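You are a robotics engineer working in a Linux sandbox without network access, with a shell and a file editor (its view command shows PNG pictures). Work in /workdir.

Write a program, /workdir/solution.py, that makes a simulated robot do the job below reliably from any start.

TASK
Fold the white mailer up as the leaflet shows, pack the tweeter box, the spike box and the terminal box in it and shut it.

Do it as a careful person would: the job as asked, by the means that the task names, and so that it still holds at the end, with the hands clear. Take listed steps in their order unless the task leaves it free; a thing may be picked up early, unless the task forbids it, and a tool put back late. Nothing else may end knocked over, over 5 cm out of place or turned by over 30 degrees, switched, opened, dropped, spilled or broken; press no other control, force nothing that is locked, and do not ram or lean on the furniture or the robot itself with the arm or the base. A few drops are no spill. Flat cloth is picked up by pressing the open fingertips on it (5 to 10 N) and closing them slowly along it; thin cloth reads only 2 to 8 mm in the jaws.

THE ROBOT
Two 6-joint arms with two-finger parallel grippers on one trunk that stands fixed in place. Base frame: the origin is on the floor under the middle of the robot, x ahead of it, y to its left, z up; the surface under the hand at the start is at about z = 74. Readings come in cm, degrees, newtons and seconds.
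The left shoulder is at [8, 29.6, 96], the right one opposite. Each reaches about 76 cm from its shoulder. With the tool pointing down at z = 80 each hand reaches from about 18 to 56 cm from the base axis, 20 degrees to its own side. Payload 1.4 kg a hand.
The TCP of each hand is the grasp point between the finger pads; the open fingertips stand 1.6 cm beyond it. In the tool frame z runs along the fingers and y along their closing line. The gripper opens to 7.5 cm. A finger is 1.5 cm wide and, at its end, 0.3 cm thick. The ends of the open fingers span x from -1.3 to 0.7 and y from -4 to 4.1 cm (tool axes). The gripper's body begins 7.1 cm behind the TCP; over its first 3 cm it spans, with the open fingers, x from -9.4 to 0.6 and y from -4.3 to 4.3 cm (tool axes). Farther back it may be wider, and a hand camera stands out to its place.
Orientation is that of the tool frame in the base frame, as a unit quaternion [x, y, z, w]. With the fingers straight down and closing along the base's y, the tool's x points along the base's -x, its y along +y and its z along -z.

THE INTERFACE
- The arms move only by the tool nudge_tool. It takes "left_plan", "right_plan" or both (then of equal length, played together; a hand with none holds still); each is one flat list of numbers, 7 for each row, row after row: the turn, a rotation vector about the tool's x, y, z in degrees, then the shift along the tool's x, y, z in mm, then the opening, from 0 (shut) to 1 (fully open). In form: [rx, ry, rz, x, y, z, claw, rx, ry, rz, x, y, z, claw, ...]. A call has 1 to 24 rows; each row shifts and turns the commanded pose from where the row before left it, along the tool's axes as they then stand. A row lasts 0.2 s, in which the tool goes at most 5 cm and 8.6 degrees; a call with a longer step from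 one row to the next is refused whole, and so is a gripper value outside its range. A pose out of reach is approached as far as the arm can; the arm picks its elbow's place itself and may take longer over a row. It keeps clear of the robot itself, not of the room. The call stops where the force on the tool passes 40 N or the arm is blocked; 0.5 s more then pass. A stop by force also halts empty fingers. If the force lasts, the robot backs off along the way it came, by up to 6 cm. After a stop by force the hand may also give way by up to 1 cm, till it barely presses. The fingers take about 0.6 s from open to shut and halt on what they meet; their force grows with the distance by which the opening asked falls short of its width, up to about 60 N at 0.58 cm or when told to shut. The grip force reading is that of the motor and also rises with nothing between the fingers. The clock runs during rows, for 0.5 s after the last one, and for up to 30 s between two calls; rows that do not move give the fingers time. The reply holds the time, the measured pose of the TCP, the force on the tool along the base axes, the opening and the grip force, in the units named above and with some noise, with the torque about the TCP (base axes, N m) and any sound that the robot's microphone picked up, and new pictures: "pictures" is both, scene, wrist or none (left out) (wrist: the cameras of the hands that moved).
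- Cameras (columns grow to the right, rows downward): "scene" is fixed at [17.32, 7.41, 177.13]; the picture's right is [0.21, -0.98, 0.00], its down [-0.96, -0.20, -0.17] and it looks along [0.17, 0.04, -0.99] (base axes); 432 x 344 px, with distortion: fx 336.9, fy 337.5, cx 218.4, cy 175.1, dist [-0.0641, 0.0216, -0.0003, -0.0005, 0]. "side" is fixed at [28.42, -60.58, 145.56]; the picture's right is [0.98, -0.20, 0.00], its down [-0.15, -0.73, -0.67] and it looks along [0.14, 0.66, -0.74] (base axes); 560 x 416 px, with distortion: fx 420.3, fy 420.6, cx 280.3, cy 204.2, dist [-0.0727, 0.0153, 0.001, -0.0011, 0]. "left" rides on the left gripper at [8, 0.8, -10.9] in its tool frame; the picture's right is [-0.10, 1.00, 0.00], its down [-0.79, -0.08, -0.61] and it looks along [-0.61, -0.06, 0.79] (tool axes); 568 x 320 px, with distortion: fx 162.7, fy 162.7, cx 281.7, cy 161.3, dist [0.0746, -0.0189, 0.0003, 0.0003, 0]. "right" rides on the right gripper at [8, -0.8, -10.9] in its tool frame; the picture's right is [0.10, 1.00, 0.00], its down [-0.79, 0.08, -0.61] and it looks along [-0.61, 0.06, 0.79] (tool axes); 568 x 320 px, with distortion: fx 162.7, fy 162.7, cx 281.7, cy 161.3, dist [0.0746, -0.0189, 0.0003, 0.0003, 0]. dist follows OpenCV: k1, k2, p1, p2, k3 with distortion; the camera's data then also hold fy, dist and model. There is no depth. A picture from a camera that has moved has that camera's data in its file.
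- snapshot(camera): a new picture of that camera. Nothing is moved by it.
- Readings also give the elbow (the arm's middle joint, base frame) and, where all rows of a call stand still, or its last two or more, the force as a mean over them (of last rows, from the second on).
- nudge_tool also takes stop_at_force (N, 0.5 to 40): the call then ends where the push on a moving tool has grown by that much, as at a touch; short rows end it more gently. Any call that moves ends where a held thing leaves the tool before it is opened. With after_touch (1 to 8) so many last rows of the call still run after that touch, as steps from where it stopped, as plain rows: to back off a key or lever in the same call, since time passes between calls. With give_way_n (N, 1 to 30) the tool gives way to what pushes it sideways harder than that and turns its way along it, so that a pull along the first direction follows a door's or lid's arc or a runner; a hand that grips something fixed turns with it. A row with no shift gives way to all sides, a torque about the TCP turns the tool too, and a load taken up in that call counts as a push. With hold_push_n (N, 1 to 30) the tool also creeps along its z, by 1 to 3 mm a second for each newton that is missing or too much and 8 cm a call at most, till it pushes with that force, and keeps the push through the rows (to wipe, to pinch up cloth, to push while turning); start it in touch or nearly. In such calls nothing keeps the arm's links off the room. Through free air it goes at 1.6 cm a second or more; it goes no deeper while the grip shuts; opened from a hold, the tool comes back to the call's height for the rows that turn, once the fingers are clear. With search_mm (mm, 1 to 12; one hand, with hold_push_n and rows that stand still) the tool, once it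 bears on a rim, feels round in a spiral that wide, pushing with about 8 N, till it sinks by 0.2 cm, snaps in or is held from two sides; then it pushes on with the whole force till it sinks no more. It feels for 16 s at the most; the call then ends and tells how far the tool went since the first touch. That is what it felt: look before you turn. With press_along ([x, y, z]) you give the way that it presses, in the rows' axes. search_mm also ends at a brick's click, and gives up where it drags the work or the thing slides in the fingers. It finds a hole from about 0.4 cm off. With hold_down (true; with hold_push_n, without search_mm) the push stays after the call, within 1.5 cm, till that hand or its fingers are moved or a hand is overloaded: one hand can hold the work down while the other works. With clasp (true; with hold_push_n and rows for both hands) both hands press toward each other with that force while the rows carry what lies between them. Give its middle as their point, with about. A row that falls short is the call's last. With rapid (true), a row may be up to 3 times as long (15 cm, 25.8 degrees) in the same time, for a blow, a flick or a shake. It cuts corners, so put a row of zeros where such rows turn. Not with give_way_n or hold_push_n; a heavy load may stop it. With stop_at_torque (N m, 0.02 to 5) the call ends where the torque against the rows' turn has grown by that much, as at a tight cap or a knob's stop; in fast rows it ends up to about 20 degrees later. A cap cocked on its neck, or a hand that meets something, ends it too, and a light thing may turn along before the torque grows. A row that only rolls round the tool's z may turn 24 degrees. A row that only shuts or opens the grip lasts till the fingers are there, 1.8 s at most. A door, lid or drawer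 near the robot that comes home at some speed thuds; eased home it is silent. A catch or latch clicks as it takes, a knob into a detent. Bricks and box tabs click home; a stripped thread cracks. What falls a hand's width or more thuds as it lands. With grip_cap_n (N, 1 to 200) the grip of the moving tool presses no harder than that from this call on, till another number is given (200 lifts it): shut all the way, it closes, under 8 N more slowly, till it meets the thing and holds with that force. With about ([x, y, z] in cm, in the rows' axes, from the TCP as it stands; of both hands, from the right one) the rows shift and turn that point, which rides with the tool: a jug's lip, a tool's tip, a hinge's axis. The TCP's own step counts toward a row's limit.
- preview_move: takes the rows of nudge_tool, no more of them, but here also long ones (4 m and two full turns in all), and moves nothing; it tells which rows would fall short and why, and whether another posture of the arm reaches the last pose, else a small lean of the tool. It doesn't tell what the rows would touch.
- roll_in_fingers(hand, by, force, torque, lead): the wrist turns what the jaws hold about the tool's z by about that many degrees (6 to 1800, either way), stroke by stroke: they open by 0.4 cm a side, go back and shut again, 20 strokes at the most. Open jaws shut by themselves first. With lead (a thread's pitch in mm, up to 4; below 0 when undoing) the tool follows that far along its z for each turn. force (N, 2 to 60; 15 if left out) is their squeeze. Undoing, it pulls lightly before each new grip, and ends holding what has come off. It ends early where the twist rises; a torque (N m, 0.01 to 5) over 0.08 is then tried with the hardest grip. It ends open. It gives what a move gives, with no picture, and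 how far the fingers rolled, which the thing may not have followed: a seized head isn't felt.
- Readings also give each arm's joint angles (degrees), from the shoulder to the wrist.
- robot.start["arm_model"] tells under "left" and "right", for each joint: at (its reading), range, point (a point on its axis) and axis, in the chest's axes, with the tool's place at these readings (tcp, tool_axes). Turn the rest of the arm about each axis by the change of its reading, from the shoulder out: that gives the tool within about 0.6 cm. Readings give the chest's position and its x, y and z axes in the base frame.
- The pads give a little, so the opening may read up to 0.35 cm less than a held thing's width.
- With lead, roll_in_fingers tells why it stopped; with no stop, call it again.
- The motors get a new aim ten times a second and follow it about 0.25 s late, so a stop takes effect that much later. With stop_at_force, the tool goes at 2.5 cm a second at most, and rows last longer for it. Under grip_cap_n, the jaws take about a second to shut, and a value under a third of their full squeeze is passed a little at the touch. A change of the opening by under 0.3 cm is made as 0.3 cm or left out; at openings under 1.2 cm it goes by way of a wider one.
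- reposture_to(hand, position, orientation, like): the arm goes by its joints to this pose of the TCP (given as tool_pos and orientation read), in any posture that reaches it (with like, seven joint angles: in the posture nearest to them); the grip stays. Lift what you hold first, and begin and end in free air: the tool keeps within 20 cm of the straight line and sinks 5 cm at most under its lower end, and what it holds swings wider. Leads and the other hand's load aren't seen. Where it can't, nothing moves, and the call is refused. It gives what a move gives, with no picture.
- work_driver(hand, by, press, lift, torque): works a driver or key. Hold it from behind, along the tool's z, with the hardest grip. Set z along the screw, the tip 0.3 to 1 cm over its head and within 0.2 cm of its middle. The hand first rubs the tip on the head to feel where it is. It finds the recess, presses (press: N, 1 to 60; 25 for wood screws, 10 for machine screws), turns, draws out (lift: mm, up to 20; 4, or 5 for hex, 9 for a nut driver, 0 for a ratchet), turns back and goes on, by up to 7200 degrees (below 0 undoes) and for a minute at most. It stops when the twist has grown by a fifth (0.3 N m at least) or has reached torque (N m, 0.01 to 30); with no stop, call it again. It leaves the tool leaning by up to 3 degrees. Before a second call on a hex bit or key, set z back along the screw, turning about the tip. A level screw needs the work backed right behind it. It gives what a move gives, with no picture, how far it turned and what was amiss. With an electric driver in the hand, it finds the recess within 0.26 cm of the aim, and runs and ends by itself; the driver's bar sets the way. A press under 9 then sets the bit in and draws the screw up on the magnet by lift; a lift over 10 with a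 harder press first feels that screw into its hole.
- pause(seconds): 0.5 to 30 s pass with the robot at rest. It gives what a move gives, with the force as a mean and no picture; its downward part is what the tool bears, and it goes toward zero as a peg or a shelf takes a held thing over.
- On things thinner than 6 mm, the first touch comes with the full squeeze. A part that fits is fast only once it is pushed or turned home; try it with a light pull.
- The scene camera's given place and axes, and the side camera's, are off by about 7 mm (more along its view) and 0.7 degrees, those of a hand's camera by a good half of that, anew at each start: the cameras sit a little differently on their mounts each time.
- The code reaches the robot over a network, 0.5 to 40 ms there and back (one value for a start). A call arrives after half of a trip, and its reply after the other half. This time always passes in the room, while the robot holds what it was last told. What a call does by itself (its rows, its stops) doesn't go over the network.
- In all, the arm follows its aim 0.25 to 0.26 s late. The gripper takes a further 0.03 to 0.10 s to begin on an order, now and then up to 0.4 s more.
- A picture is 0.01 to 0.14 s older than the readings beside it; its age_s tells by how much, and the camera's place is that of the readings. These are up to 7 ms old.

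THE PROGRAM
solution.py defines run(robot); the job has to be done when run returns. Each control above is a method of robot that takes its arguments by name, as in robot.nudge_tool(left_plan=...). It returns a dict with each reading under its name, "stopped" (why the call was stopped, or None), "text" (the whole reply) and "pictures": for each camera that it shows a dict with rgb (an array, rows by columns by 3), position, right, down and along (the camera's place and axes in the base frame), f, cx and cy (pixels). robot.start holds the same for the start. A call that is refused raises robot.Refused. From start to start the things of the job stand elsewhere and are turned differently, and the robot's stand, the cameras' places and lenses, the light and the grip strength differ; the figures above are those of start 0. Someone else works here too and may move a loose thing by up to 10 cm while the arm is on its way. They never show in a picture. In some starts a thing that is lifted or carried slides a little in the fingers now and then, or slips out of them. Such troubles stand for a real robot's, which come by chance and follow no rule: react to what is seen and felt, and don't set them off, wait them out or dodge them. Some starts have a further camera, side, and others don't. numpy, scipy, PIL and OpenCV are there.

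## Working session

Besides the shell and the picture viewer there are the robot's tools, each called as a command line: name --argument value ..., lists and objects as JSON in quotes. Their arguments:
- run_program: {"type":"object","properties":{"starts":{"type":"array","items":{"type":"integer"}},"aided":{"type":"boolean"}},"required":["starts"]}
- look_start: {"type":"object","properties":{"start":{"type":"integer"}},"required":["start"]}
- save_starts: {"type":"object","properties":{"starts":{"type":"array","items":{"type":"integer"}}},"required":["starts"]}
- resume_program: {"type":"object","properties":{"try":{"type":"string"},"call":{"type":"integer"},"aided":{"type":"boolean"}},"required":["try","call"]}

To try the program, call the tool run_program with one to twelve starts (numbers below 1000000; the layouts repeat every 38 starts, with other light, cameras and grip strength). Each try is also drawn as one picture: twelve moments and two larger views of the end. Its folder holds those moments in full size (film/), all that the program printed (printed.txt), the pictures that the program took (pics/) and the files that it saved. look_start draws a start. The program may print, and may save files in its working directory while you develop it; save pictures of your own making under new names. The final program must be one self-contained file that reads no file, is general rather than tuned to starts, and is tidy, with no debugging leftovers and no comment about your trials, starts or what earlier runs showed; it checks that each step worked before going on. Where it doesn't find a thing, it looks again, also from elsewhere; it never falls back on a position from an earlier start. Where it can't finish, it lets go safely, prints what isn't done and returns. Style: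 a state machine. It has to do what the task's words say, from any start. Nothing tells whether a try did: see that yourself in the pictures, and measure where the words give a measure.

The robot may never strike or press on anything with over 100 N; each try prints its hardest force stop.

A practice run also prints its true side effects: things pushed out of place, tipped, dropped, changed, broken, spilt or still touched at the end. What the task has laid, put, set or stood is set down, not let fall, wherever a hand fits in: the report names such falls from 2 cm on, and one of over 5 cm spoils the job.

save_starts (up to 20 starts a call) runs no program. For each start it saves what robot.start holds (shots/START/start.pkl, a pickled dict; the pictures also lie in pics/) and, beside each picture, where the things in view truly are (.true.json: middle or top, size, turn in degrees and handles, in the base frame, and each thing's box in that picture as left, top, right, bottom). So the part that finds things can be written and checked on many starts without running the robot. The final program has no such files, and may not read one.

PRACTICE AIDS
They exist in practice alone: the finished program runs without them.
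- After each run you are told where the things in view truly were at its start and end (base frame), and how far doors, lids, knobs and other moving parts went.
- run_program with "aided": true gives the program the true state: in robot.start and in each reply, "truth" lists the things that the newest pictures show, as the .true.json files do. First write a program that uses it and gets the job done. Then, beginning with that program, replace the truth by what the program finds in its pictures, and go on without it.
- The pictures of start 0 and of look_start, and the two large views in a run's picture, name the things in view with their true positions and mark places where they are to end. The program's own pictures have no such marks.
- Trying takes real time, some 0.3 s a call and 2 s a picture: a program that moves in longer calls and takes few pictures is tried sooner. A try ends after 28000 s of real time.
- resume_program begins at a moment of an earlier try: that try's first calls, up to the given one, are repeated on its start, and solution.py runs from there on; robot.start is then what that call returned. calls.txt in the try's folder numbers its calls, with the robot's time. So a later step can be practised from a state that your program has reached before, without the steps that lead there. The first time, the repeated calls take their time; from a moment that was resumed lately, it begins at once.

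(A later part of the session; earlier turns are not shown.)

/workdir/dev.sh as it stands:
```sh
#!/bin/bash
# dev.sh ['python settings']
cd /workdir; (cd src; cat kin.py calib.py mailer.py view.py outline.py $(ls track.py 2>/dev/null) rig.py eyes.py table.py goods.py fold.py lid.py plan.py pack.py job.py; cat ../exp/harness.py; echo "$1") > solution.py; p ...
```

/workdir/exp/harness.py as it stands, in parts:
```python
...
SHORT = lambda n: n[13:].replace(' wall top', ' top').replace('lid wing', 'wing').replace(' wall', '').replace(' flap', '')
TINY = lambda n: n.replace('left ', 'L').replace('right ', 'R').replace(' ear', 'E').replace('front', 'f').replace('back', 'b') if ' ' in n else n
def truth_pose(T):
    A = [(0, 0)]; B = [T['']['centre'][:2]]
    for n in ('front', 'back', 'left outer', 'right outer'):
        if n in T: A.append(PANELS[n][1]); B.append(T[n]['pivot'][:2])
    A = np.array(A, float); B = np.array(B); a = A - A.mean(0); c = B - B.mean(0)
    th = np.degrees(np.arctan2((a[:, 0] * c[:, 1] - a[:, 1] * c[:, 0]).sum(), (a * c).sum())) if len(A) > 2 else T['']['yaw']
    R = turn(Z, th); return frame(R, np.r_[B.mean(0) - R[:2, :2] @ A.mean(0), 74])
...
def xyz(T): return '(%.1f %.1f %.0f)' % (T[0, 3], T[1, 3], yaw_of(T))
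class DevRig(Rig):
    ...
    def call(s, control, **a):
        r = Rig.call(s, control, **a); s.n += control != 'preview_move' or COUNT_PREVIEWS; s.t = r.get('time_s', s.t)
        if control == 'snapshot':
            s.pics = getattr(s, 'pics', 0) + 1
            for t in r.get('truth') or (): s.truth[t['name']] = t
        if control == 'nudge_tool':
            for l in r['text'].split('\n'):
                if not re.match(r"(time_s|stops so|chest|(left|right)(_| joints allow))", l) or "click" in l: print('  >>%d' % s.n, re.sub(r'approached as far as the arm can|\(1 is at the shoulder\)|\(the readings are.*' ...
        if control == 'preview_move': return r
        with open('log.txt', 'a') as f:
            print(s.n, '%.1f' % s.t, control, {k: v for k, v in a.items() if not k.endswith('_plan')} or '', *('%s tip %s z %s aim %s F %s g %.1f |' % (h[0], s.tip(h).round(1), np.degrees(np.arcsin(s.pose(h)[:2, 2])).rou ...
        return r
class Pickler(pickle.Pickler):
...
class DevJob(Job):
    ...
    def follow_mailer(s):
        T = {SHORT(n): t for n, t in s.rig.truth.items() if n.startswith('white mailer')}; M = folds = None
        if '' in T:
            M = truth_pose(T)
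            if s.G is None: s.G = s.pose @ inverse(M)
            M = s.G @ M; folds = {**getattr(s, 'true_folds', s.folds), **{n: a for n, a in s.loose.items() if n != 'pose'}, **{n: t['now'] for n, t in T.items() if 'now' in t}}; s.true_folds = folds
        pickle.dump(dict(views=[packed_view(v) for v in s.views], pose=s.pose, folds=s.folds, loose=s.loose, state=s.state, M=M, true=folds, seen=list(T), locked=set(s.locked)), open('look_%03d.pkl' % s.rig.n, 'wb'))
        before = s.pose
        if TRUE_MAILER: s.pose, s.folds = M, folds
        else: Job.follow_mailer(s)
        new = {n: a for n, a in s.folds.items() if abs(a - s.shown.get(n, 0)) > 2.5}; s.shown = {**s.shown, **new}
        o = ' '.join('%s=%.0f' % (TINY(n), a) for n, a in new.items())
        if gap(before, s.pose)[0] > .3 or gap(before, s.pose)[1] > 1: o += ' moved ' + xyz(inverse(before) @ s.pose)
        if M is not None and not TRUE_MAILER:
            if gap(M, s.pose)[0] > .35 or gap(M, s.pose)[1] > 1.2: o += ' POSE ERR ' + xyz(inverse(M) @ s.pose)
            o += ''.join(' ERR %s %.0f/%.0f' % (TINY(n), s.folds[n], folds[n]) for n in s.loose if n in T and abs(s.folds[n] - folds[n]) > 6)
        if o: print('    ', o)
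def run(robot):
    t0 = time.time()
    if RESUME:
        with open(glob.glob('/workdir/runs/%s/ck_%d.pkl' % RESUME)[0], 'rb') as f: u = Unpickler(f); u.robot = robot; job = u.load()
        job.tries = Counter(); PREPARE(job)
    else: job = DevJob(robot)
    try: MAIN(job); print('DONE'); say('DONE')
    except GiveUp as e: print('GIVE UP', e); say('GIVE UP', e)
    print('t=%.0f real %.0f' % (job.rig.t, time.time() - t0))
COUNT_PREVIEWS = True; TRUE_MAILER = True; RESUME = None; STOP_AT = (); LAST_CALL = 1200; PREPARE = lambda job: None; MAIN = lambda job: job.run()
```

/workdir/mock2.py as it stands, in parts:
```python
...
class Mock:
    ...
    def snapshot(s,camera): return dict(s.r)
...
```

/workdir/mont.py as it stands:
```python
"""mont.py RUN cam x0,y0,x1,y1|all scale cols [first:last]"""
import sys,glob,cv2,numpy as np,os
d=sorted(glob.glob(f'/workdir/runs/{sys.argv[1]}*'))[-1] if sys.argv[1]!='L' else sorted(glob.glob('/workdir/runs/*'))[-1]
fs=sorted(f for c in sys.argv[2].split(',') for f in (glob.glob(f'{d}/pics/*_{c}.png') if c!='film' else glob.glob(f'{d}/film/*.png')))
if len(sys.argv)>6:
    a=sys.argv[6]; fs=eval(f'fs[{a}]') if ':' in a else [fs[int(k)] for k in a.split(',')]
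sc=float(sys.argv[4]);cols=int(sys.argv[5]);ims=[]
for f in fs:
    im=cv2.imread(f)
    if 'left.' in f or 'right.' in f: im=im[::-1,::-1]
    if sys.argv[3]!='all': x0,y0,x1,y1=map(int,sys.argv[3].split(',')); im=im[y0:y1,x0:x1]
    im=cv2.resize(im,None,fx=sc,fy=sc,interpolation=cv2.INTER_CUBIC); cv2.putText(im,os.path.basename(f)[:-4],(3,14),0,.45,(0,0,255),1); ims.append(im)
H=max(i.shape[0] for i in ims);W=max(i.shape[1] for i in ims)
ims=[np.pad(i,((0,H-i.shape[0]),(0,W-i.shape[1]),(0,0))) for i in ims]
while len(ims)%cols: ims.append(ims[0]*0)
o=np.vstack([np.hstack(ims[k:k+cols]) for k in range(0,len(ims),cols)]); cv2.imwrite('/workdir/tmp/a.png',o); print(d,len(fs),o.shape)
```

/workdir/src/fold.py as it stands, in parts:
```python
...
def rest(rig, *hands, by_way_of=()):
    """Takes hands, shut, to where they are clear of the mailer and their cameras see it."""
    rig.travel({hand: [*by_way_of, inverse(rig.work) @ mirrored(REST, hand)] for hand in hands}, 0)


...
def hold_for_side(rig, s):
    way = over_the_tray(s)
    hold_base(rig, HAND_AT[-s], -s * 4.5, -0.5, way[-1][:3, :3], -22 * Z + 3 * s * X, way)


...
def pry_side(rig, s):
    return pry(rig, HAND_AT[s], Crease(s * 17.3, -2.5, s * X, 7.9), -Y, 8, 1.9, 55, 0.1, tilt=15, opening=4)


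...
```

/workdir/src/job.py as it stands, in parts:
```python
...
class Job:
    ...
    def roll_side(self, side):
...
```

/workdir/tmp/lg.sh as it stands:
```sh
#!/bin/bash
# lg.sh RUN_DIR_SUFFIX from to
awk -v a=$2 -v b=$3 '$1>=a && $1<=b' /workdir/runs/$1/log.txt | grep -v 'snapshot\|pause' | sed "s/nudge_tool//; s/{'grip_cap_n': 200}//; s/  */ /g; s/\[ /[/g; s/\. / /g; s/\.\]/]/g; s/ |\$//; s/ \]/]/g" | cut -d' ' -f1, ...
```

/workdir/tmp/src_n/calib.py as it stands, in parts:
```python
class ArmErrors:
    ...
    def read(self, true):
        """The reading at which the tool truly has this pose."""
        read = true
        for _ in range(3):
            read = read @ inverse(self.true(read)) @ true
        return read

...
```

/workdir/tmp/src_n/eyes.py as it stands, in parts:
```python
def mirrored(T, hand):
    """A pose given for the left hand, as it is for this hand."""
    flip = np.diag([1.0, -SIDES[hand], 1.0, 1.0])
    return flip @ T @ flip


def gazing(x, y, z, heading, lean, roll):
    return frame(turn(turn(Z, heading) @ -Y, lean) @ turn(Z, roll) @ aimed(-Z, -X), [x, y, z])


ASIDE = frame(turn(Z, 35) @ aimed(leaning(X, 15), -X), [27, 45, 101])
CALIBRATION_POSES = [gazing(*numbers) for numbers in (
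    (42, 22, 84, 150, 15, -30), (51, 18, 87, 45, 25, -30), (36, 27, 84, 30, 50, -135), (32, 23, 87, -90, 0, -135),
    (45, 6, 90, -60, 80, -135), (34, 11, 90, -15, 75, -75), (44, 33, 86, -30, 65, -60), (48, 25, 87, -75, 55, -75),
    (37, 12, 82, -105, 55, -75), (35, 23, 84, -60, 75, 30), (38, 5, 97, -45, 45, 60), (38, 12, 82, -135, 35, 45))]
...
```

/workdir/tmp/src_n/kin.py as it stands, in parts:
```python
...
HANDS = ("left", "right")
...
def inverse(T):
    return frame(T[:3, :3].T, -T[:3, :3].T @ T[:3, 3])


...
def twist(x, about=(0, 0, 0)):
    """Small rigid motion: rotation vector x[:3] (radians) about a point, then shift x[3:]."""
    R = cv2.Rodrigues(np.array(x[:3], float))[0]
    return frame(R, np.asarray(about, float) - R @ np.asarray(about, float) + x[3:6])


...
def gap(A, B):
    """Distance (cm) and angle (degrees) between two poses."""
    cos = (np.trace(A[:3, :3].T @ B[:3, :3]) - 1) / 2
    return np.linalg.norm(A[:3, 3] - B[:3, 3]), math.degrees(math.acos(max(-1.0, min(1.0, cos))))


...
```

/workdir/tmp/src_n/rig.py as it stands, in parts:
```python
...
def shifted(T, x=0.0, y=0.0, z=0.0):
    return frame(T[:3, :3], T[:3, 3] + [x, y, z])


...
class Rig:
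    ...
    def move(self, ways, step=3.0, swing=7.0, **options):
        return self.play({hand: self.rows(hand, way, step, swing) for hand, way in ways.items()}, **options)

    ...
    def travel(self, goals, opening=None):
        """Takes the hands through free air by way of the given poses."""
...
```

```bash
cd /workdir; python3 - <<'E'
s=open('exp/harness.py').read()
s=s.replace("""for h in HANDS if h + '_plan' in a), file=f)
        return r""","""for h in HANDS if h + '_plan' in a), s.watch() if WATCH and control == 'nudge_tool' else '', file=f)
        return r
    def watch(s):
        T = {}
        for c in WATCH_CAMS:
            s.n += 1
            for t in s.robot.snapshot(camera=c).get('truth') or ():
                if t['name'].startswith('white mailer'): T[SHORT(t['name'])] = t
        o = ' '.join('%s=%.0f' % (TINY(n), T[n]['now']) if n in T else '?' for n in WATCH)
        if '' in T:
            M = inverse(s.work) @ s.G @ truth_pose(T)
            if gap(M, np.eye(4))[0] > .25 or gap(M, np.eye(4))[1] > 1: o += ' M' + xyz(M)
            if T['']['centre'][2] > 74.4: o += ' up%.1f' % (T['']['centre'][2] - 74.15)
        return o""")
s=s.replace("job.tries = Counter(); PREPARE(job)","job.tries = Counter(); job.rig.G = job.G; PREPARE(job)")
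s=s.replace("if s.G is None: s.G = s.pose @ inverse(M)","if s.G is None: s.rig.G = s.G = s.pose @ inverse(M)")
s=s.replace("COUNT_PREVIEWS = True;","WATCH = (); WATCH_CAMS = ('scene',); COUNT_PREVIEWS = True;")
open('exp/harness.py','w').write(s)
E
cat > tmp/e1.py <<'E'
RESUME=('084_start6',395)
def MAIN(job):
    global WATCH, WATCH_CAMS
    rig=job.rig; s=1
    hold_for_side(rig,s); felt=pry_side(rig,s); rest(rig,'right')
    WATCH=('right outer','right top','right inner','front','back','right front ear','right back ear'); WATCH_CAMS=('scene','side')
    rig.ROWS=4
    roll_side(rig,s,felt)
E
./dev.sh "$(cat tmp/e1.py)"
```

```text
(no output)
```

resume_program --try "084_start6" --call 395 --aided true

```text
start 6: the program ran to its end; ended at 547 s after 50 calls; force stops 0; side effects: mailer is still touched; mailer right inner is still touched; picture: runs/085_start6/film.png
truly, at the start (base frame, cm): white mailer middle [47.6, 3.4, 74.1], turned -144.0 degrees; tweeter box middle [55.4, 42.3, 74.9], turned -30.0 degrees; white mailer inside top [47.8, 3.1, 74.3], turned -144.0 degrees; spike box middle [27.2, -27.5, 74.8], turned 19.0 degrees; terminal box middle [49.4, -36.3, 74.8], turned -52.0 degrees; white mailer right inner wall middle [29.8, -9.4, 74.1], turned to 0.0 degrees (shut 90.0, open 0.0); white mailer right back ear middle [42.8, -11.6, 74.1], turned to 0.0 degrees (shut 90.0, open 0.0); white mailer right wall top middle [33.0, -7.1, 74.1], turned to 0.0 degrees (shut 90.0, open 0.0); white mailer right lid wing middle [49.0, -18.9, 74.1], turned to 0.0 degrees (shut 90.0, open 0.0); white mailer right outer wall middle [36.2, -4.8, 74.1], turned to -0.0 degrees (shut 90.0, open 0.0); white mailer right front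 ear middle [31.8, 3.7, 74.1], turned to -0.0 degrees (shut 90.0, open 0.0); white mailer front wall middle [42.0, 11.1, 74.1], turned to 0.0 degrees (shut 90.0, open 0.0); white mailer back wall middle [53.2, -4.3, 74.1], turned to -0.0 degrees (shut 90.0, open 0.0); white mailer lid middle [58.6, -11.9, 74.1], turned to -0.0 degrees (shut 90.0, open 0.0); white mailer left front ear middle [52.3, 18.5, 74.1], turned to -0.0 degrees (shut 90.0, open 0.0); white mailer tuck flap middle [63.9, -19.3, 74.1], turned to -0.0 degrees (shut 90.0, open 0.0)
truly, at the end (base frame, cm): white mailer middle [40.8, -0.7, 74.1], turned -92.0 degrees; tweeter box middle [55.4, 42.3, 74.9], turned -30.0 degrees; white mailer inside top [41.2, -0.8, 74.3], turned -92.0 degrees; spike box middle [30.8, -40.3, 74.8], turned -22.0 degrees; terminal box middle [55.9, -36.0, 74.8], turned -7.0 degrees; white mailer right wall top middle [40.4, -11.6, 81.6], turned to 64.1 degrees (shut 90.0, open 0.0); white mailer right inner wall middle [40.6, -7.8, 81.0], turned to 44.6 degrees (shut 90.0, open 0.0); white mailer right front ear middle [36.5, -10.7, 78.1], turned to 88.3 degrees (shut 90.0, open 0.0); white mailer right outer wall middle [40.4, -11.5, 77.8], turned to 83.5 degrees (shut 90.0, open 0.0); white mailer left front ear middle [37.1, 9.5, 78.1], turned to 88.1 degrees (shut 90.0, open 0.0); white mailer front wall middle [34.2, -0.5, 77.7], turned to 79.0 degrees (shut 90.0, open 0.0); white mailer left back ear middle [45.0, 9.3, 78.1], turned to 85.8 degrees (shut 90.0, open 0.0); white mailer right back ear middle [44.4, -10.9, 78.1], turned to 88.6 degrees (shut 90.0, open 0.0); white mailer back wall middle [47.3, -0.9, 77.8], turned to 79.2 degrees (shut 90.0, open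 0.0); white mailer left outer wall middle [41.2, 13.3, 74.2], turned to 0.0 degrees (shut 90.0, open 0.0); white mailer left wall top middle [41.3, 17.2, 74.2], turned to -0.1 degrees (shut 90.0, open 0.0)
truly, parts that move: white mailer right inner wall turns from 90 (shut) to 0 (open) degrees: 0 at the start, -0.1 to 44.6 on the way, 44.6 at the end; white mailer right back ear turns from 90 (shut) to 0 (open) degrees: 0 at the start, -70 to 135.6 on the way, 88.6 at the end; white mailer right wall top turns from 90 (shut) to 0 (open) degrees: 0 at the start, -0.1 to 64.1 on the way, 64.1 at the end; white mailer right lid wing turns from 90 (shut) to 0 (open) degrees: 0 at the start, -0.3 to 1.3 on the way, 1.2 at the end; white mailer right outer wall turns from 90 (shut) to 0 (open) degrees: -0 at the start, -0.1 to 93.3 on the way, 83.5 at the end; white mailer right front ear turns from 90 (shut) to 0 (open) degrees: -0 at the start, -73.7 to 126.5 on the way, 88.3 at the end; white mailer front wall turns from 90 (shut) to 0 (open) degrees: 0 at the start, 0 to 160.1 on the way, 79 at the end; white mailer back wall turns from 90 (shut) to 0 (open) degrees: -0 at the start, -0.1 to 158.9 on the way, 79.2 at the end
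DONE
```

```bash
cd /workdir; tmp/lg.sh 085_start6 405 450 | sed 's/aim \[[^]]*\]//'; python3 mont.py 085 side 150,130,400,330 1.2 5; ls runs/085_start6/pics | head -3
```

```text
405 r [22.9 -3.4 7.3] z [-3 -1]  F [-2 -1 -1] g 4.0 | 
406 r [27.6 -3.2 19.8] z [3 9]  F [-1 1 -0] g 0.0 | 
407 r [29.2 -1.8 10.9] z [-25 5]  F [-0 1 -0] g 0.0 | ? ? Rinner=11 front=90 back=87 RfE=70 RbE=76
410 r [28 -2.1 5] z [-41 4]  F [-1 -1 0] g 0.0 | ? Rtop=1 Rinner=11 front=90 back=87 RfE=70 RbE=76
413 r [27.2 -1.8 1.1] z [-51 3]  F [1 -0 -0] g 0.0 | Router=0 Rtop=1 Rinner=11 front=90 back=87 RfE=70 ?
416 r [22.8 -2.4 1.6] z [-53 2]  F [3 -1 -1] g 0.0 | Router=1 Rtop=8 Rinner=21 front=90 back=87 RfE=70 ?
419 r [19.9 -2.4 5.5] z [-56 2]  F [2 1 -2] g 0.0 | Router=17 Rtop=12 Rinner=26 front=87 back=87 RfE=71 RbE=76
422 r [16.9 -2.4 8.2] z [-55 2]  F [1 2 -1] g 0.0 | Router=42 Rtop=11 Rinner=23 front=80 back=83 RfE=76 RbE=78
425 r [13.5 -2.4 8.6] z [-50 3]  F [2 2 -1] g 2.5 | Router=70 Rtop=8 Rinner=19 front=79 back=79 RfE=84 RbE=84
428 r [12.2 -2.4 7.9] z [-45 3]  F [1 1 0] g 6.0 | Router=86 Rtop=8 Rinner=18 front=79 back=79 RfE=88 RbE=88
431 r [10.6 -2.6 7.2] z [-39 4]  F [4 0 3] g 6.3 | Router=93 Rtop=21 Rinner=29 front=79 back=79 RfE=106 RbE=107
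434 r [10.1 -2.6 7.1] z [-37 4]  F [5 -1 4] g 5.6 | Router=93 Rtop=34 Rinner=27 front=79 back=79 RfE=106 RbE=107
437 r [10 -2.7 8] z [-13 6]  F [8 -3 21] g 4.4 | Router=93 Rtop=49 Rinner=10 front=79 back=79 RfE=106 RbE=107
440 r [9 -2.8 8.4] z [-1 8]  F [4 -4 26] g 2.1 | Router=92 Rtop=54 Rinner=6 front=79 back=79 RfE=102 RbE=103
443 r [9 -2.7 7.4] z [0 8]  F [-0 -2 20] g 0.0 | Router=84 Rtop=64 Rinner=45 front=79 back=79 RfE=88 RbE=89
/workdir/runs/085_start6 13 (720, 1500, 3)
451_scene.json
451_scene.png
452_side.json
```

View /workdir/tmp/a.png

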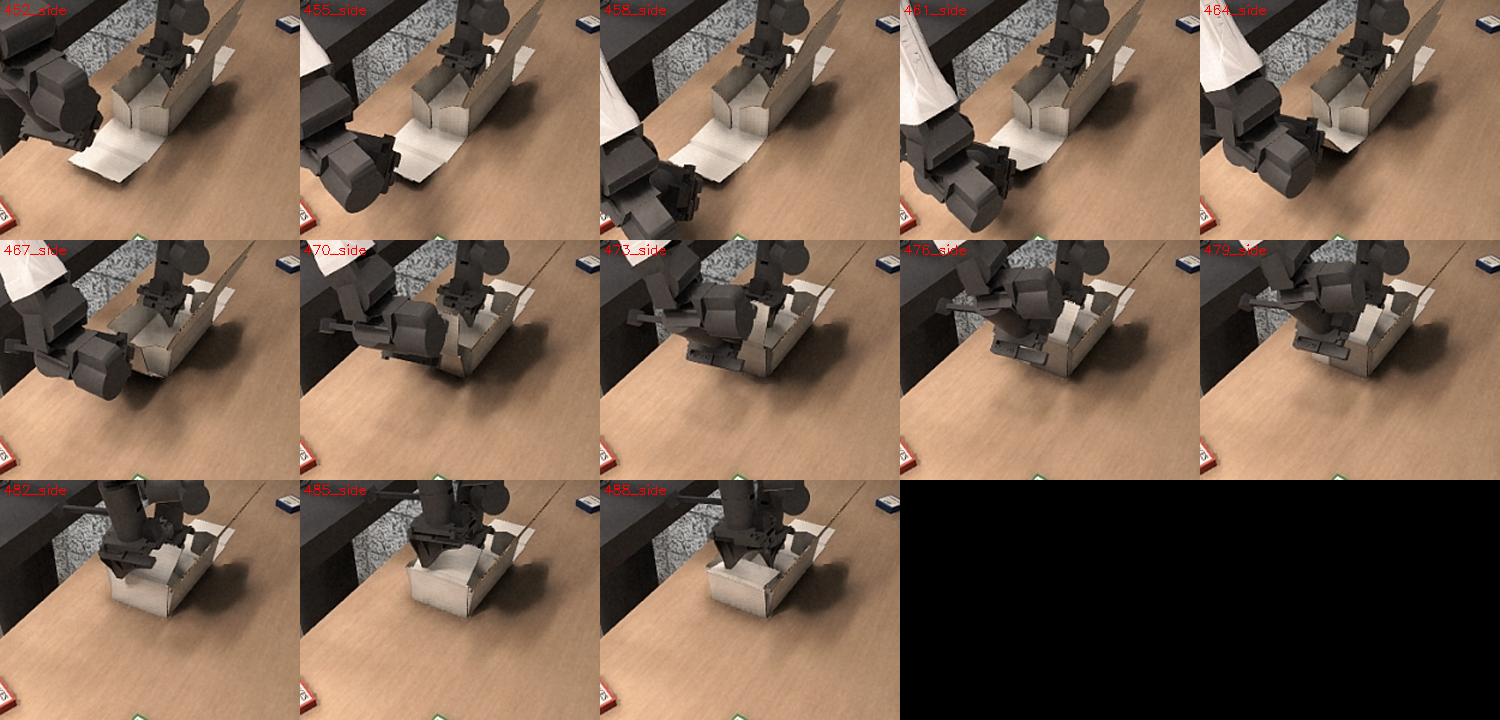

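```bash
cd /workdir; echo 33; tmp/lg.sh 084_start33 315 330; echo 6; tmp/lg.sh 084_start6 267 282;  echo 0; tmp/lg.sh 084_start0 259 274
```

```text
33
315 r [19.3 -12.7 5.2] z [-37 -1] aim [18.1 -11.6 4.8] F [0 0 2] g 0.0
316 r [14.1 -12.7 2.3] z [-38 -1] aim [12.6 -11.6 2.3] F [-0 0 0] g 0.0
317 r [9.3 -6.5 1.4] z [-40 -1] aim [7.5 -5.4 2.3] F [2 0 1] g 1.5
319 r [12 -5.7 1.8] z [-40 -2] aim [10.7 -4.2 2.3] F [0 -2 -0] g 3.4
320 r [19 -6.5 4.2] z [-40 -2] aim [18 -4.8 4.3] F [-0 0 -1] g 4.8
321 r [18.8 12 4.8] z [-38 -0] aim [18.1 11.6 4.8] F [-1 -3 0] g 0.0
322 r [13.5 12 1.9] z [-38 -1] aim [12.6 11.6 2.3] F [-0 -2 0] g 0.0
323 r [9 5.7 1.2] z [-40 -1] aim [7.5 5.4 2.3] F [3 -3 2] g 1.5
325 r [11.1 4.5 1.1] z [-40 -1] aim [10.7 4.2 2.3] F [-0 1 -0] g 3.4
326 r [18.3 4.6 3.6] z [-39 -2] aim [18 4.8 4.3] F [-0 1 -1] g 4.8
327 r [27.9 -3.8 20.1] z [4 7] aim [28.5 -4.9 19.4] F [1 1 -0] g 0.0
328 l [-4.1 -0.9 8.2] z [14 -0] aim [-4 -0.9 9.2] F [-0 -1 -0] g 0.0
329 l [-29 -4.3 19.2] z [0 10] aim [-29.5 -4.4 19.4] F [1 0 0] g 0.0
6
267 r [19.4 -11.8 4.6] z [-38 -2] aim [18.1 -11.6 4.8] F [0 -0 1] g 0.0
268 r [14.2 -12 1.8] z [-37 -1] aim [12.6 -11.6 2.3] F [0 0 1] g 0.0
269 r [9.4 -5.4 1.1] z [-40 -0] aim [7.5 -5.4 2.3] F [2 1 0] g 1.5
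271 r [11.9 -5 1.4] z [-39 -2] aim [10.7 -4.2 2.3] F [1 -1 0] g 3.4
272 r [18.9 -5.5 3.7] z [-40 -2] aim [18 -4.8 4.3] F [-1 1 -1] g 4.8
273 r [18.8 11 4.8] z [-39 -1] aim [18.1 11.6 4.8] F [0 -1 0] g 0.0
274 r [13.4 11.2 2.3] z [-38 -1] aim [12.6 11.6 2.3] F [0 0 0] g 0.0
275 r [8.7 5.1 1.5] z [-42 -1] aim [7.5 5.4 2.3] F [0 0 0] g 1.5
277 r [11.3 4.1 1.4] z [-40 -1] aim [10.7 4.2 2.3] F [-1 2 -0] g 3.4
278 r [18.7 4.1 3.4] z [-40 -2] aim [18 4.8 4.3] F [-0 0 -1] g 4.8
279 r [28.1 -3.8 20.3] z [3 10] aim [28.4 -4.7 19.4] F [-1 2 -0] g 0.0
280 l [-4.2 -1.3 8.1] z [15 -1] aim [-3.8 -1.1 9] F [1 0 -1] g 0.0
281 l [-29.3 -4.8 19.2] z [0 9] aim [-29.6 -4.7 19.4] F [-0 1 2] g 0.0
0
259 r [18 -11.3 4.7] z [-42 0] aim [18.1 -11.6 4.8] F [-1 0 0] g 0.0
260 r [12.7 -11.4 2.1] z [-42 0] aim [12.6 -11.6 2.3] F [0 -1 1] g 0.0
261 r [7.4 -5.1 2.3] z [-45 1] aim [7.5 -5.4 2.3] F [1 -0 1] g 1.4
263 r [10.3 -4.2 2.3] z [-44 0] aim [10.7 -4.2 2.3] F [-0 -1 -0] g 3.7
264 r [17.6 -5 3.9] z [-44 -0] aim [18 -4.8 4.3] F [-1 -1 -1] g 4.8
265 r [17.8 11.7 5.4] z [-42 1] aim [18.1 11.6 4.8] F [-1 -2 -0] g 0.0
266 r [12.3 12.1 3.3] z [-42 1] aim [12.6 11.6 2.3] F [1 1 2] g 0.0
267 r [7.8 5.7 2.3] z [-44 1] aim [7.5 5.4 2.3] F [0 -0 -0] g 1.5
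269 r [10.1 4.6 2.2] z [-44 1] aim [10.7 4.2 2.3] F [0 1 -0] g 3.4
270 r [17.4 4.7 4.1] z [-44 -0] aim [18 4.8 4.3] F [1 0 -1] g 4.8
271 r [28 -4.2 19.2] z [-0 11] aim [28.3 -4.5 19.4] F [-0 1 -1] g 0.0
272 l [-4.5 -1.4 8.4] z [14 -2] aim [-4.2 -1.2 9.1] F [1 0 -2] g 0.0
273 l [-29.5 -2.9 19.6] z [1 9] aim [-29.7 -2.9 19.4] F [0 2 0] g 0.0
```

```bash
cd /workdir; sed -n '300,304p' runs/084_start6/calls.txt | cut -c1-300; ls -a runs/084_start6 | grep -v 'pkl'; cat src/calib.py src/eyes.py
```

```text
300 391.3 s nudge_tool
301 393.6 s nudge_tool
302 396.6 s nudge_tool
303 397.6 s pause
304 397.6 s snapshot
.
..
calls.txt
film
film.png
log.txt
out.txt
pics
printed.txt
solution.py


class ArmErrors:
    """Where the tool truly is for given motor readings: joint offsets, mount, sag and play, learnt from pictures."""
    MASSES = (1.47, 0.98, 0.47, 0.37, 0.7)
    OFFSET, SHIFT, TILT, SAG, PLAY = slice(0, 6), slice(6, 9), slice(9, 11), slice(11, 15), slice(15, 17)
    CAMERA = slice(17, 23)
    MEAN = np.array([0.0] * 10 + [-0.9] + [0.055, 0.06, 0.37, 0.42] + [0.1, 0.11] + [0.0] * 6)
    SPREAD = np.array([2.0] * 6 + [1.2] * 3 + [0.4] * 2 + [0.03, 0.05, 0.12, 0.25] + [0.06] * 2 + [0.3] * 6)

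    def __init__(self, kin):
        self.kin = kin
        self.x = self.MEAN.copy()
        self.views = []

    def load(self, q):
        """Gravity's torque on the four lifting joints, about its usual value (N m)."""
        kin, L = self.kin, self.kin.links(q)
        p = kin.points
        centres = np.array([apply(L[1], (p[1] + p[2]) / 2), apply(L[2], (p[2] + p[3]) / 2), apply(L[3], p[4]),
                            apply(L[4], p[5]), apply(L[5] @ kin.tool, [-4.4, 0, -9])])
        out = np.zeros(4)
        for j in range(1, 5):
            lever = np.array(self.MASSES[j - 1:]) @ (centres[j - 1:] - apply(L[j], p[j]))
            axis = L[j][:3, :3] @ kin.axes[j]
            out[j - 1] = 0.0981 * (lever[0] * axis[1] - lever[1] * axis[0])
        return out - [9.0, 4.8, 0.0, 0.0]

    def predict(self, x, q, load):
        q = q + x[self.OFFSET]
        q[1:5] += x[self.SAG] * load
        q[3:5] += x[self.PLAY] * np.tanh(load[2:] / 0.1)
        mount = twist(np.r_[np.radians(x[self.TILT]), 0, x[self.SHIFT]], self.kin.points[0])
        return mount @ self.kin.forward(q)

    def true(self, read):
        """The true tool pose for a pose as read."""
        q = self.kin.solve(read)[0]
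        return self.predict(self.x, q, self.load(q)) @ inverse(self.kin.forward(q)) @ read

    def read(self, true):
        """The reading at which the tool truly has this pose."""
        read = true
        for _ in range(3):
            read = read @ inverse(self.true(read)) @ true
        return read

    def mounted(self, x, camera_in_tool):
        c = x[self.CAMERA]
        return camera_in_tool @ twist(np.r_[np.radians(c[:3]), c[3:]])

    def camera(self, read, camera_as_read):
        return self.true(read) @ self.mounted(self.x, inverse(read) @ camera_as_read)

    def add_view(self, read, camera_as_read, camera_on_blank, information):
        q = self.kin.solve(read)[0]
        doubt = 2 * np.linalg.inv(information) + np.diag([0.002] * 3 + [0.05] * 3) ** 2
        self.views.append((q, self.load(q), inverse(self.kin.forward(q)) @ read, inverse(read) @ camera_as_read,
                           camera_on_blank, np.linalg.inv(np.linalg.cholesky(doubt))))

    def misfit(self, x, blank):
        out = [(x - self.MEAN) / self.SPREAD]
        for q, load, rest, camera_in_tool, seen, weight in self.views:
            D = inverse(blank @ seen) @ self.predict(x, q, load) @ rest @ self.mounted(x, camera_in_tool)
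            out.append(weight @ np.r_[cv2.Rodrigues(D[:3, :3])[0].ravel(), D[:3, 3]])
        return np.concatenate(out)


def fit_arms(arms, blank):
    """Fits the errors of the arms together with the place of the blank that they saw; gives that place and the misfit."""
    def place(x):
        return blank @ frame(turn(Z, x[-1]), [x[-3], x[-2], 0])

    def misfit(x):
        parts = [errors.misfit(own, place(x)) for errors, own in zip(arms, np.split(x[:-3], len(arms)))]
        return np.concatenate(parts + [x[-3:] / [1.5, 1.5, 0.6]])

    result = least_squares(misfit, np.concatenate([errors.x for errors in arms] + [np.zeros(3)]),
                           loss="soft_l1", f_scale=2.0, max_nfev=8, ftol=1e-3)
    for errors, own in zip(arms, np.split(result.x[:-3], len(arms))):
        errors.x = own
    return place(result.x), np.sqrt(np.mean(result.fun ** 2))


def mirrored(T, hand):
    """A pose given for the left hand, as it is for this hand."""
    flip = np.diag([1.0, -SIDES[hand], 1.0, 1.0])
    return flip @ T @ flip


def gazing(x, y, z, heading, lean, roll):
    return frame(turn(turn(Z, heading) @ -Y, lean) @ turn(Z, roll) @ aimed(-Z, -X), [x, y, z])


ASIDE = frame(turn(Z, 35) @ aimed(leaning(X, 15), -X), [27, 45, 101])
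CALIBRATION_POSES = [gazing(*numbers) for numbers in (
    (42, 22, 84, 150, 15, -30), (51, 18, 87, 45, 25, -30), (36, 27, 84, 30, 50, -135), (32, 23, 87, -90, 0, -135),
    (45, 6, 90, -60, 80, -135), (34, 11, 90, -15, 75, -75), (44, 33, 86, -30, 65, -60), (48, 25, 87, -75, 55, -75),
    (37, 12, 82, -105, 55, -75), (35, 23, 84, -60, 75, 30), (38, 5, 97, -45, 45, 60), (38, 12, 82, -135, 35, 45))]


class Eyes:
    """Takes pictures and knows where the cameras truly are."""

    def __init__(self, rig):
        self.rig = rig
        self.fixed = {camera: View(picture).given for camera, picture in rig.robot.start["pictures"].items() if camera not in HANDS}

    def look(self, *cameras):
        self.rig.call("pause", seconds=0.5)
        views = []
        for camera in cameras:
            view = View(self.rig.call("snapshot", camera=camera)["pictures"][camera])
            view.camera, view.arms = camera, {hand: (arm.reading, arm.opening) for hand, arm in self.rig.arms.items()}
            views.append(self.place(view))
        return views

    def place(self, view):
        """Gives a view the best known pose of its camera and of the arms."""
        view.blocks, view.spheres = view.blocks[:1], []
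        view.pose = self.fixed.get(view.camera)
        for hand, (reading, opening) in view.arms.items():
            arm = self.rig.arms[hand]
            tool = arm.errors.true(reading)
            centres, radii = arm.kin.spheres(tool)
            if hand == view.camera:
                view.pose = arm.errors.camera(reading, view.given)
                view.blocks += [(tool, block) for block in gripper_blocks(opening)]
                centres, radii = centres[arm.kin.HAND:], radii[arm.kin.HAND:]
            view.spheres.append((centres, radii + 1.0))
        view.balance()
        return view

    def calibrate(self, hand_views, fixed_views, blank):
        """Learns the arms' errors and the cameras' places from views of the flat blank; gives the blank's pose."""
        arms = [arm.errors for arm in self.rig.arms.values()]
        for reaches in ((22, 14, 8, 4, 3), (6, 3, 3)):
            for errors in arms:
                errors.views = []
            for view in hand_views:
                information, share = fit_camera(self.place(view), blank, reaches)
                if share > 0.45:
                    self.rig.arms[view.camera].errors.add_view(view.arms[view.camera][0], view.given, inverse(blank) @ view.pose, information)
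            blank, misfit = fit_arms(arms, blank)
        if misfit > 2.0 or min(len(errors.views) for errors in arms) < 6:
            raise Trouble("the hands' views of the blank do not agree")
        for view in fixed_views:
            view.pose = view.given
            fit_camera(view, blank, (16, 8, 4, 3), (0.005, 0.3))
            self.fixed[view.camera] = view.pose
        for view in hand_views + fixed_views:
            self.place(view)
        return blank
```

```bash
cd /workdir; python3 - <<'E'
s=open('exp/harness.py').read()
s=s.replace("""        if control == 'preview_move': return r
""","""        if control == 'preview_move': return r
        if control == 'nudge_tool':
            with open('joints.pkl', 'ab') as f: pickle.dump((s.n, r['stopped'], {h: (a.get(h + '_plan'), A.aim, A.reading, A.force, r.get(h + '_joint angles')) for h, A in s.arms.items()}), f)
""")
open('exp/harness.py','w').write(s)
E
cat > tmp/e1.py <<'E'
def MAIN(job):
    rig=job.rig; rng=np.random.default_rng(1)
    pickle.dump({h:A.kin for h,A in rig.arms.items()} and {h:A.kin.__dict__ for h,A in rig.arms.items()},open('kin.pkl','wb'))
    rig.travel({hand: mirrored(ASIDE, hand) for hand in HANDS}, 0)
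    for T in CALIBRATION_POSES[:6]+[gazing(40,20,88,0,0,0),gazing(40,20,88,-90,45,0)]:
        T=shifted(T,z=6,y=4)
        rig.travel({hand: mirrored(T, hand) for hand in HANDS})
        for k in range(4):
            P=T@twist(np.r_[rng.normal(size=3)*.05,rng.normal(size=3)*1.2])
            rig.move({hand: mirrored(P, hand) for hand in HANDS},step=1.2)
E
./dev.sh "$(cat tmp/e1.py)"
```

```text
(no output)
```

run_program --starts '[0,6,33,21]'

```text
start 0: the program ran to its end; ended at 57 s after 41 calls; force stops 0; side effects: none; picture: runs/086_start0/film.png
truly, at the start (base frame, cm): white mailer middle [26.9, 12.8, 74.1], turned -57.0 degrees; tweeter box middle [37.5, 42.6, 74.9], turned -129.0 degrees; white mailer inside top [27.3, 13.0, 74.3], turned -57.0 degrees; spike box middle [22.4, -27.4, 74.8], turned 129.0 degrees; terminal box middle [48.7, -8.6, 74.8], turned -101.0 degrees; white mailer right inner wall middle [39.0, -5.5, 74.1], turned to 0.0 degrees (shut 90.0, open 0.0); white mailer right wall top middle [36.9, -2.2, 74.1], turned to 0.0 degrees (shut 90.0, open 0.0); white mailer right front ear middle [26.1, -3.0, 74.1], turned to -0.0 degrees (shut 90.0, open 0.0); white mailer right outer wall middle [34.7, 1.1, 74.1], turned to -0.0 degrees (shut 90.0, open 0.0); white mailer left back ear middle [27.8, 28.5, 74.1], turned to 0.0 degrees (shut 90.0, open 0.0); white mailer back wall middle [34.9, 18.0, 74.1], turned to -0.0 degrees (shut 90.0, open 0.0); white mailer left lid wing middle [36.2, 33.1, 74.1], turned to 0.0 degrees (shut 90.0, open 0.0); white mailer lid middle [42.8, 23.2, 74.1], turned to -0.0 degrees (shut 90.0, open 0.0); white mailer left outer wall middle [19.2, 24.4, 74.1], turned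 to -0.0 degrees (shut 90.0, open 0.0); white mailer right back ear middle [41.8, 7.4, 74.1], turned to 0.0 degrees (shut 90.0, open 0.0); white mailer left wall top middle [17.0, 27.8, 74.1], turned to 0.0 degrees (shut 90.0, open 0.0)
truly, at the end (base frame, cm): white mailer middle [26.9, 12.8, 74.1], turned -57.0 degrees; tweeter box middle [37.5, 42.6, 74.9], turned -129.0 degrees; white mailer inside top [27.3, 13.0, 74.3], turned -57.0 degrees; spike box middle [22.4, -27.4, 74.8], turned 129.0 degrees; terminal box middle [48.7, -8.6, 74.8], turned -101.0 degrees; white mailer lid middle [42.8, 23.2, 74.1], turned to -0.0 degrees (shut 90.0, open 0.0); white mailer back wall middle [34.9, 18.0, 74.1], turned to -0.0 degrees (shut 90.0, open 0.0); white mailer left lid wing middle [36.2, 33.1, 74.1], turned to 0.0 degrees (shut 90.0, open 0.0); white mailer tuck flap middle [50.3, 28.2, 74.1], turned to -0.0 degrees (shut 90.0, open 0.0); white mailer left back ear middle [27.8, 28.5, 74.1], turned to 0.0 degrees (shut 90.0, open 0.0); white mailer right lid wing middle [49.3, 13.2, 74.1], turned to 0.0 degrees (shut 90.0, open 0.0); white mailer right back ear middle [41.8, 7.4, 74.1], turned to 0.0 degrees (shut 90.0, open 0.0); white mailer right inner wall middle [39.0, -5.5, 74.1], turned to 0.0 degrees (shut 90.0, open 0.0); white mailer left outer wall middle [19.2, 24.4, 74.1], turned to -0.0 degrees (shut 90.0, open 0.0); white mailer right wall top middle [36.9, -2.2, 74.1], turned to 0.0 degrees (shut 90.0, open 0.0); white mailer right outer wall middle [34.7, 1.1, 74.1], turned to -0.0 degrees (shut 90.0, open 0.0)
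truly, parts that move: white mailer right inner wall turns from 90 (shut) to 0 (open) degrees: 0 at the start, 0 to 0 on the way, 0 at the end; white mailer right wall top turns from 90 (shut) to 0 (open) degrees: 0 at the start, 0 to 0 on the way, 0 at the end; white mailer right front ear turns from 90 (shut) to 0 (open) degrees: -0 at the start, -0 to -0 on the way, -0 at the end; white mailer right outer wall turns from 90 (shut) to 0 (open) degrees: -0 at the start, -0 to -0 on the way, -0 at the end; white mailer left back ear turns from 90 (shut) to 0 (open) degrees: 0 at the start, 0 to 0 on the way, 0 at the end; white mailer back wall turns from 90 (shut) to 0 (open) degrees: -0 at the start, -0 to -0 on the way, -0 at the end; white mailer left lid wing turns from 90 (shut) to 0 (open) degrees: 0 at the start, 0 to 0 on the way, 0 at the end; white mailer lid turns from 90 (shut) to 0 (open) degrees: -0 at the start, -0 to -0 on the way, -0 at the end
DONE

start 6: the program ran to its end; ended at 57 s after 41 calls; force stops 0; side effects: none; picture: runs/086_start6/film.png
truly, at the start (base frame, cm): white mailer middle [47.6, 3.4, 74.1], turned -144.0 degrees; tweeter box middle [55.4, 42.3, 74.9], turned -30.0 degrees; white mailer inside top [47.8, 3.1, 74.3], turned -144.0 degrees; spike box middle [27.2, -27.5, 74.8], turned 19.0 degrees; terminal box middle [49.4, -36.3, 74.8], turned -52.0 degrees; white mailer right inner wall middle [29.8, -9.4, 74.1], turned to 0.0 degrees (shut 90.0, open 0.0); white mailer right back ear middle [42.8, -11.6, 74.1], turned to 0.0 degrees (shut 90.0, open 0.0); white mailer right wall top middle [33.0, -7.1, 74.1], turned to 0.0 degrees (shut 90.0, open 0.0); white mailer right lid wing middle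 [49.0, -18.9, 74.1], turned to 0.0 degrees (shut 90.0, open 0.0); white mailer right outer wall middle [36.2, -4.8, 74.1], turned to -0.0 degrees (shut 90.0, open 0.0); white mailer right front ear middle [31.8, 3.7, 74.1], turned to -0.0 degrees (shut 90.0, open 0.0); white mailer front wall middle [42.0, 11.1, 74.1], turned to 0.0 degrees (shut 90.0, open 0.0); white mailer back wall middle [53.2, -4.3, 74.1], turned to -0.0 degrees (shut 90.0, open 0.0); white mailer lid middle [58.6, -11.9, 74.1], turned to -0.0 degrees (shut 90.0, open 0.0); white mailer left front ear middle [52.3, 18.5, 74.1], turned to -0.0 degrees (shut 90.0, open 0.0); white mailer tuck flap middle [63.9, -19.3, 74.1], turned to -0.0 degrees (shut 90.0, open 0.0)
truly, at the end (base frame, cm): white mailer middle [47.6, 3.4, 74.1], turned -144.0 degrees; tweeter box middle [55.4, 42.3, 74.9], turned -30.0 degrees; white mailer inside top [47.8, 3.1, 74.3], turned -144.0 degrees; spike box middle [27.2, -27.5, 74.8], turned 19.0 degrees; terminal box middle [49.4, -36.3, 74.8], turned -52.0 degrees; white mailer right lid wing middle [49.0, -18.9, 74.1], turned to 0.0 degrees (shut 90.0, open 0.0); white mailer right back ear middle [42.8, -11.6, 74.1], turned to 0.0 degrees (shut 90.0, open 0.0); white mailer front wall middle [42.0, 11.1, 74.1], turned to 0.0 degrees (shut 90.0, open 0.0); white mailer left front ear middle [52.3, 18.5, 74.1], turned to -0.0 degrees (shut 90.0, open 0.0); white mailer right inner wall middle [29.8, -9.4, 74.1], turned to 0.0 degrees (shut 90.0, open 0.0); white mailer right wall top middle [33.0, -7.1, 74.1], turned to 0.0 degrees (shut 90.0, open 0.0); white mailer right outer wall middle [36.2, -4.8, 74.1], turned to -0.0 degrees (shut 90.0, open 0.0);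 white mailer right front ear middle [31.8, 3.7, 74.1], turned to -0.0 degrees (shut 90.0, open 0.0); white mailer lid middle [58.6, -11.9, 74.1], turned to -0.0 degrees (shut 90.0, open 0.0); white mailer left outer wall middle [58.9, 11.6, 74.1], turned to -0.0 degrees (shut 90.0, open 0.0); white mailer back wall middle [53.2, -4.3, 74.1], turned to -0.0 degrees (shut 90.0, open 0.0)
truly, parts that move: white mailer right inner wall turns from 90 (shut) to 0 (open) degrees: 0 at the start, 0 to 0 on the way, 0 at the end; white mailer right back ear turns from 90 (shut) to 0 (open) degrees: 0 at the start, 0 to 0 on the way, 0 at the end; white mailer right wall top turns from 90 (shut) to 0 (open) degrees: 0 at the start, 0 to 0 on the way, 0 at the end; white mailer right lid wing turns from 90 (shut) to 0 (open) degrees: 0 at the start, 0 to 0 on the way, 0 at the end; white mailer right outer wall turns from 90 (shut) to 0 (open) degrees: -0 at the start, -0 to -0 on the way, -0 at the end; white mailer right front ear turns from 90 (shut) to 0 (open) degrees: -0 at the start, -0 to -0 on the way, -0 at the end; white mailer front wall turns from 90 (shut) to 0 (open) degrees: 0 at the start, 0 to 0 on the way, 0 at the end; white mailer back wall turns from 90 (shut) to 0 (open) degrees: -0 at the start, -0 to -0 on the way, -0 at the end
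DONE

start 33: the program ran to its end; ended at 57 s after 41 calls; force stops 0; side effects: none; picture: runs/086_start33/film.png
truly, at the start (base frame, cm): white mailer middle [40.4, 7.0, 74.1], turned -111.0 degrees; tweeter box middle [27.8, 41.0, 74.9], turned -69.0 degrees; white mailer inside top [40.7, 6.9, 74.3], turned -111.0 degrees; spike box middle [35.9, -23.0, 74.8], turned -70.0 degrees; terminal box middle [44.6, -21.6, 74.8], turned -100.0 degrees; white mailer right wall top middle [33.9, -9.8, 74.1], turned to 0.0 degrees (shut 90.0, open 0.0); white mailer right inner wall middle [32.5, -13.5, 74.1], turned to 0.0 degrees (shut 90.0, open 0.0); white mailer right outer wall middle [35.4, -6.1, 74.1], turned to -0.0 degrees (shut 90.0, open 0.0); white mailer right front ear middle [27.1, -1.4, 74.1], turned to -0.0 degrees (shut 90.0, open 0.0); white mailer right back ear middle [44.6, -8.2, 74.1], turned to 0.0 degrees (shut 90.0, open 0.0); white mailer front wall middle [31.5, 10.4, 74.1], turned to -0.0 degrees (shut 90.0, open 0.0); white mailer left front ear middle [36.1, 22.2, 74.1], turned to -0.0 degrees (shut 90.0, open 0.0); white mailer back wall middle [49.3, 3.6, 74.1], turned to -0.0 degrees (shut 90.0, open 0.0); white mailer right lid wing middle [53.8, -10.9, 74.1], turned to 0.0 degrees (shut 90.0, open 0.0); white mailer left outer wall middle [45.4, 20.1, 74.1], turned to -0.0 degrees (shut 90.0, open 0.0); white mailer left wall top middle [46.8, 23.8, 74.1], turned to 0.0 degrees (shut 90.0, open 0.0)
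truly, at the end (base frame, cm): white mailer middle [40.4, 7.0, 74.1], turned -111.0 degrees; tweeter box middle [27.8, 41.0, 74.9], turned -69.0 degrees; white mailer inside top [40.7, 6.9, 74.3], turned -111.0 degrees; spike box middle [35.9, -23.0, 74.8], turned -70.0 degrees; terminal box middle [44.6, -21.6, 74.8], turned -100.0 degrees; white mailer left front ear middle [36.1, 22.2, 74.1], turned to -0.0 degrees (shut 90.0, open 0.0); white mailer left outer wall middle [45.4, 20.1, 74.1], turned to -0.0 degrees (shut 90.0, open 0.0); white mailer left wall top middle [46.8, 23.8, 74.1], turned to 0.0 degrees (shut 90.0, open 0.0); white mailer left inner wall middle [48.2, 27.5, 74.1], turned to 0.0 degrees (shut 90.0, open 0.0); white mailer right inner wall middle [32.5, -13.5, 74.1], turned to 0.0 degrees (shut 90.0, open 0.0); white mailer right wall top middle [33.9, -9.8, 74.1], turned to 0.0 degrees (shut 90.0, open 0.0); white mailer front wall middle [31.5, 10.4, 74.1], turned to -0.0 degrees (shut 90.0, open 0.0); white mailer right back ear middle [44.6, -8.2, 74.1], turned to 0.0 degrees (shut 90.0, open 0.0); white mailer left back ear middle [53.7, 15.4, 74.1], turned to 0.0 degrees (shut 90.0, open 0.0); white mailer right outer wall middle [35.4, -6.1, 74.1], turned to -0.0 degrees (shut 90.0, open 0.0); white mailer right lid wing middle [53.8, -10.9, 74.1], turned to 0.0 degrees (shut 90.0, open 0.0)
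truly, parts that move: white mailer right wall top turns from 90 (shut) to 0 (open) degrees: 0 at the start, 0 to 0 on the way, 0 at the end; white mailer right inner wall turns from 90 (shut) to 0 (open) degrees: 0 at the start, 0 to 0 on the way, 0 at the end; white mailer right outer wall turns from 90 (shut) to 0 (open) degrees: -0 at the start, -0 to -0 on the way, -0 at the end; white mailer right front ear turns from 90 (shut) to 0 (open) degrees: -0 at the start, -0 to -0 on the way, -0 at the end; white mailer right back ear turns from 90 (shut) to 0 (open) degrees: 0 at the start, 0 to 0 on the way, 0 at the end; white mailer front wall turns from 90 (shut) to 0 (open) degrees: -0 at the start, -0 to -0 on the way, -0 at the end; white mailer left front ear turns from 90 (shut) to 0 (open) degrees: -0 at the start, -0 to -0 on the way, -0 at the end; white mailer back wall turns from 90 (shut) to 0 (open) degrees: -0 at the start, -0 to -0 on the way, -0 at the end
DONE

start 21: the program ran to its end; ended at 59 s after 41 calls; force stops 0; side effects: none; picture: runs/086_start21/film.png
truly, at the start (base frame, cm): white mailer middle [26.9, 14.0, 74.1], turned -122.0 degrees; tweeter box middle [34.4, 53.5, 74.9], turned -172.0 degrees; white mailer inside top [27.2, 13.8, 74.3], turned -122.0 degrees; spike box middle [23.9, -18.8, 74.8], turned -10.0 degrees; terminal box middle [51.9, -22.2, 74.8], turned -167.0 degrees; white mailer right back ear middle [28.2, -1.7, 74.1], turned to 0.0 degrees (shut 90.0, open 0.0); white mailer right outer wall middle [19.5, 2.1, 74.1], turned to -0.0 degrees (shut 90.0, open 0.0); white mailer right wall top middle [17.4, -1.3, 74.1], turned to 0.0 degrees (shut 90.0, open 0.0); white mailer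 right lid wing middle [36.7, -6.1, 74.1], turned to 0.0 degrees (shut 90.0, open 0.0); white mailer right inner wall middle [15.3, -4.6, 74.1], turned to 0.0 degrees (shut 90.0, open 0.0); white mailer back wall middle [35.0, 9.0, 74.1], turned to -0.0 degrees (shut 90.0, open 0.0); white mailer left front ear middle [25.5, 29.7, 74.1], turned to -0.0 degrees (shut 90.0, open 0.0); white mailer left outer wall middle [34.2, 26.0, 74.1], turned to -0.0 degrees (shut 90.0, open 0.0); white mailer left wall top middle [36.3, 29.3, 74.1], turned to 0.0 degrees (shut 90.0, open 0.0); white mailer lid middle [43.0, 4.1, 74.1], turned to -0.0 degrees (shut 90.0, open 0.0); white mailer right front ear middle [12.2, 8.2, 74.1], turned to -0.0 degrees (shut 90.0, open 0.0)
truly, at the end (base frame, cm): white mailer middle [26.9, 14.0, 74.1], turned -122.0 degrees; tweeter box middle [34.4, 53.5, 74.9], turned -172.0 degrees; white mailer inside top [27.2, 13.8, 74.3], turned -122.0 degrees; spike box middle [23.9, -18.8, 74.8], turned -10.0 degrees; terminal box middle [51.9, -22.2, 74.8], turned -167.0 degrees; white mailer left back ear middle [41.5, 19.9, 74.1], turned to 0.0 degrees (shut 90.0, open 0.0); white mailer left outer wall middle [34.2, 26.0, 74.1], turned to -0.0 degrees (shut 90.0, open 0.0); white mailer left wall top middle [36.3, 29.3, 74.1], turned to 0.0 degrees (shut 90.0, open 0.0); white mailer left inner wall middle [38.4, 32.7, 74.1], turned to 0.0 degrees (shut 90.0, open 0.0); white mailer left lid wing middle [49.2, 14.2, 74.1], turned to 0.0 degrees (shut 90.0, open 0.0); white mailer back wall middle [35.0, 9.0, 74.1], turned to -0.0 degrees (shut 90.0, open 0.0); white mailer left front ear middle [25.5, 29.7, 74.1], turned to -0.0 degrees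 (shut 90.0, open 0.0); white mailer right lid wing middle [36.7, -6.1, 74.1], turned to 0.0 degrees (shut 90.0, open 0.0); white mailer lid middle [43.0, 4.1, 74.1], turned to -0.0 degrees (shut 90.0, open 0.0); white mailer front wall middle [18.7, 19.0, 74.1], turned to -0.0 degrees (shut 90.0, open 0.0); white mailer right back ear middle [28.2, -1.7, 74.1], turned to 0.0 degrees (shut 90.0, open 0.0)
truly, parts that move: white mailer right back ear turns from 90 (shut) to 0 (open) degrees: 0 at the start, 0 to 0 on the way, 0 at the end; white mailer right outer wall turns from 90 (shut) to 0 (open) degrees: -0 at the start, -0 to -0 on the way, -0 at the end; white mailer right wall top turns from 90 (shut) to 0 (open) degrees: 0 at the start, 0 to 0 on the way, 0 at the end; white mailer right lid wing turns from 90 (shut) to 0 (open) degrees: 0 at the start, 0 to 0 on the way, 0 at the end; white mailer right inner wall turns from 90 (shut) to 0 (open) degrees: 0 at the start, 0 to 0 on the way, 0 at the end; white mailer back wall turns from 90 (shut) to 0 (open) degrees: -0 at the start, -0 to -0 on the way, -0 at the end; white mailer left front ear turns from 90 (shut) to 0 (open) degrees: -0 at the start, -0 to -0 on the way, -0 at the end; white mailer left outer wall turns from 90 (shut) to 0 (open) degrees: -0 at the start, -0 to -0 on the way, -0 at the end
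DONE
```

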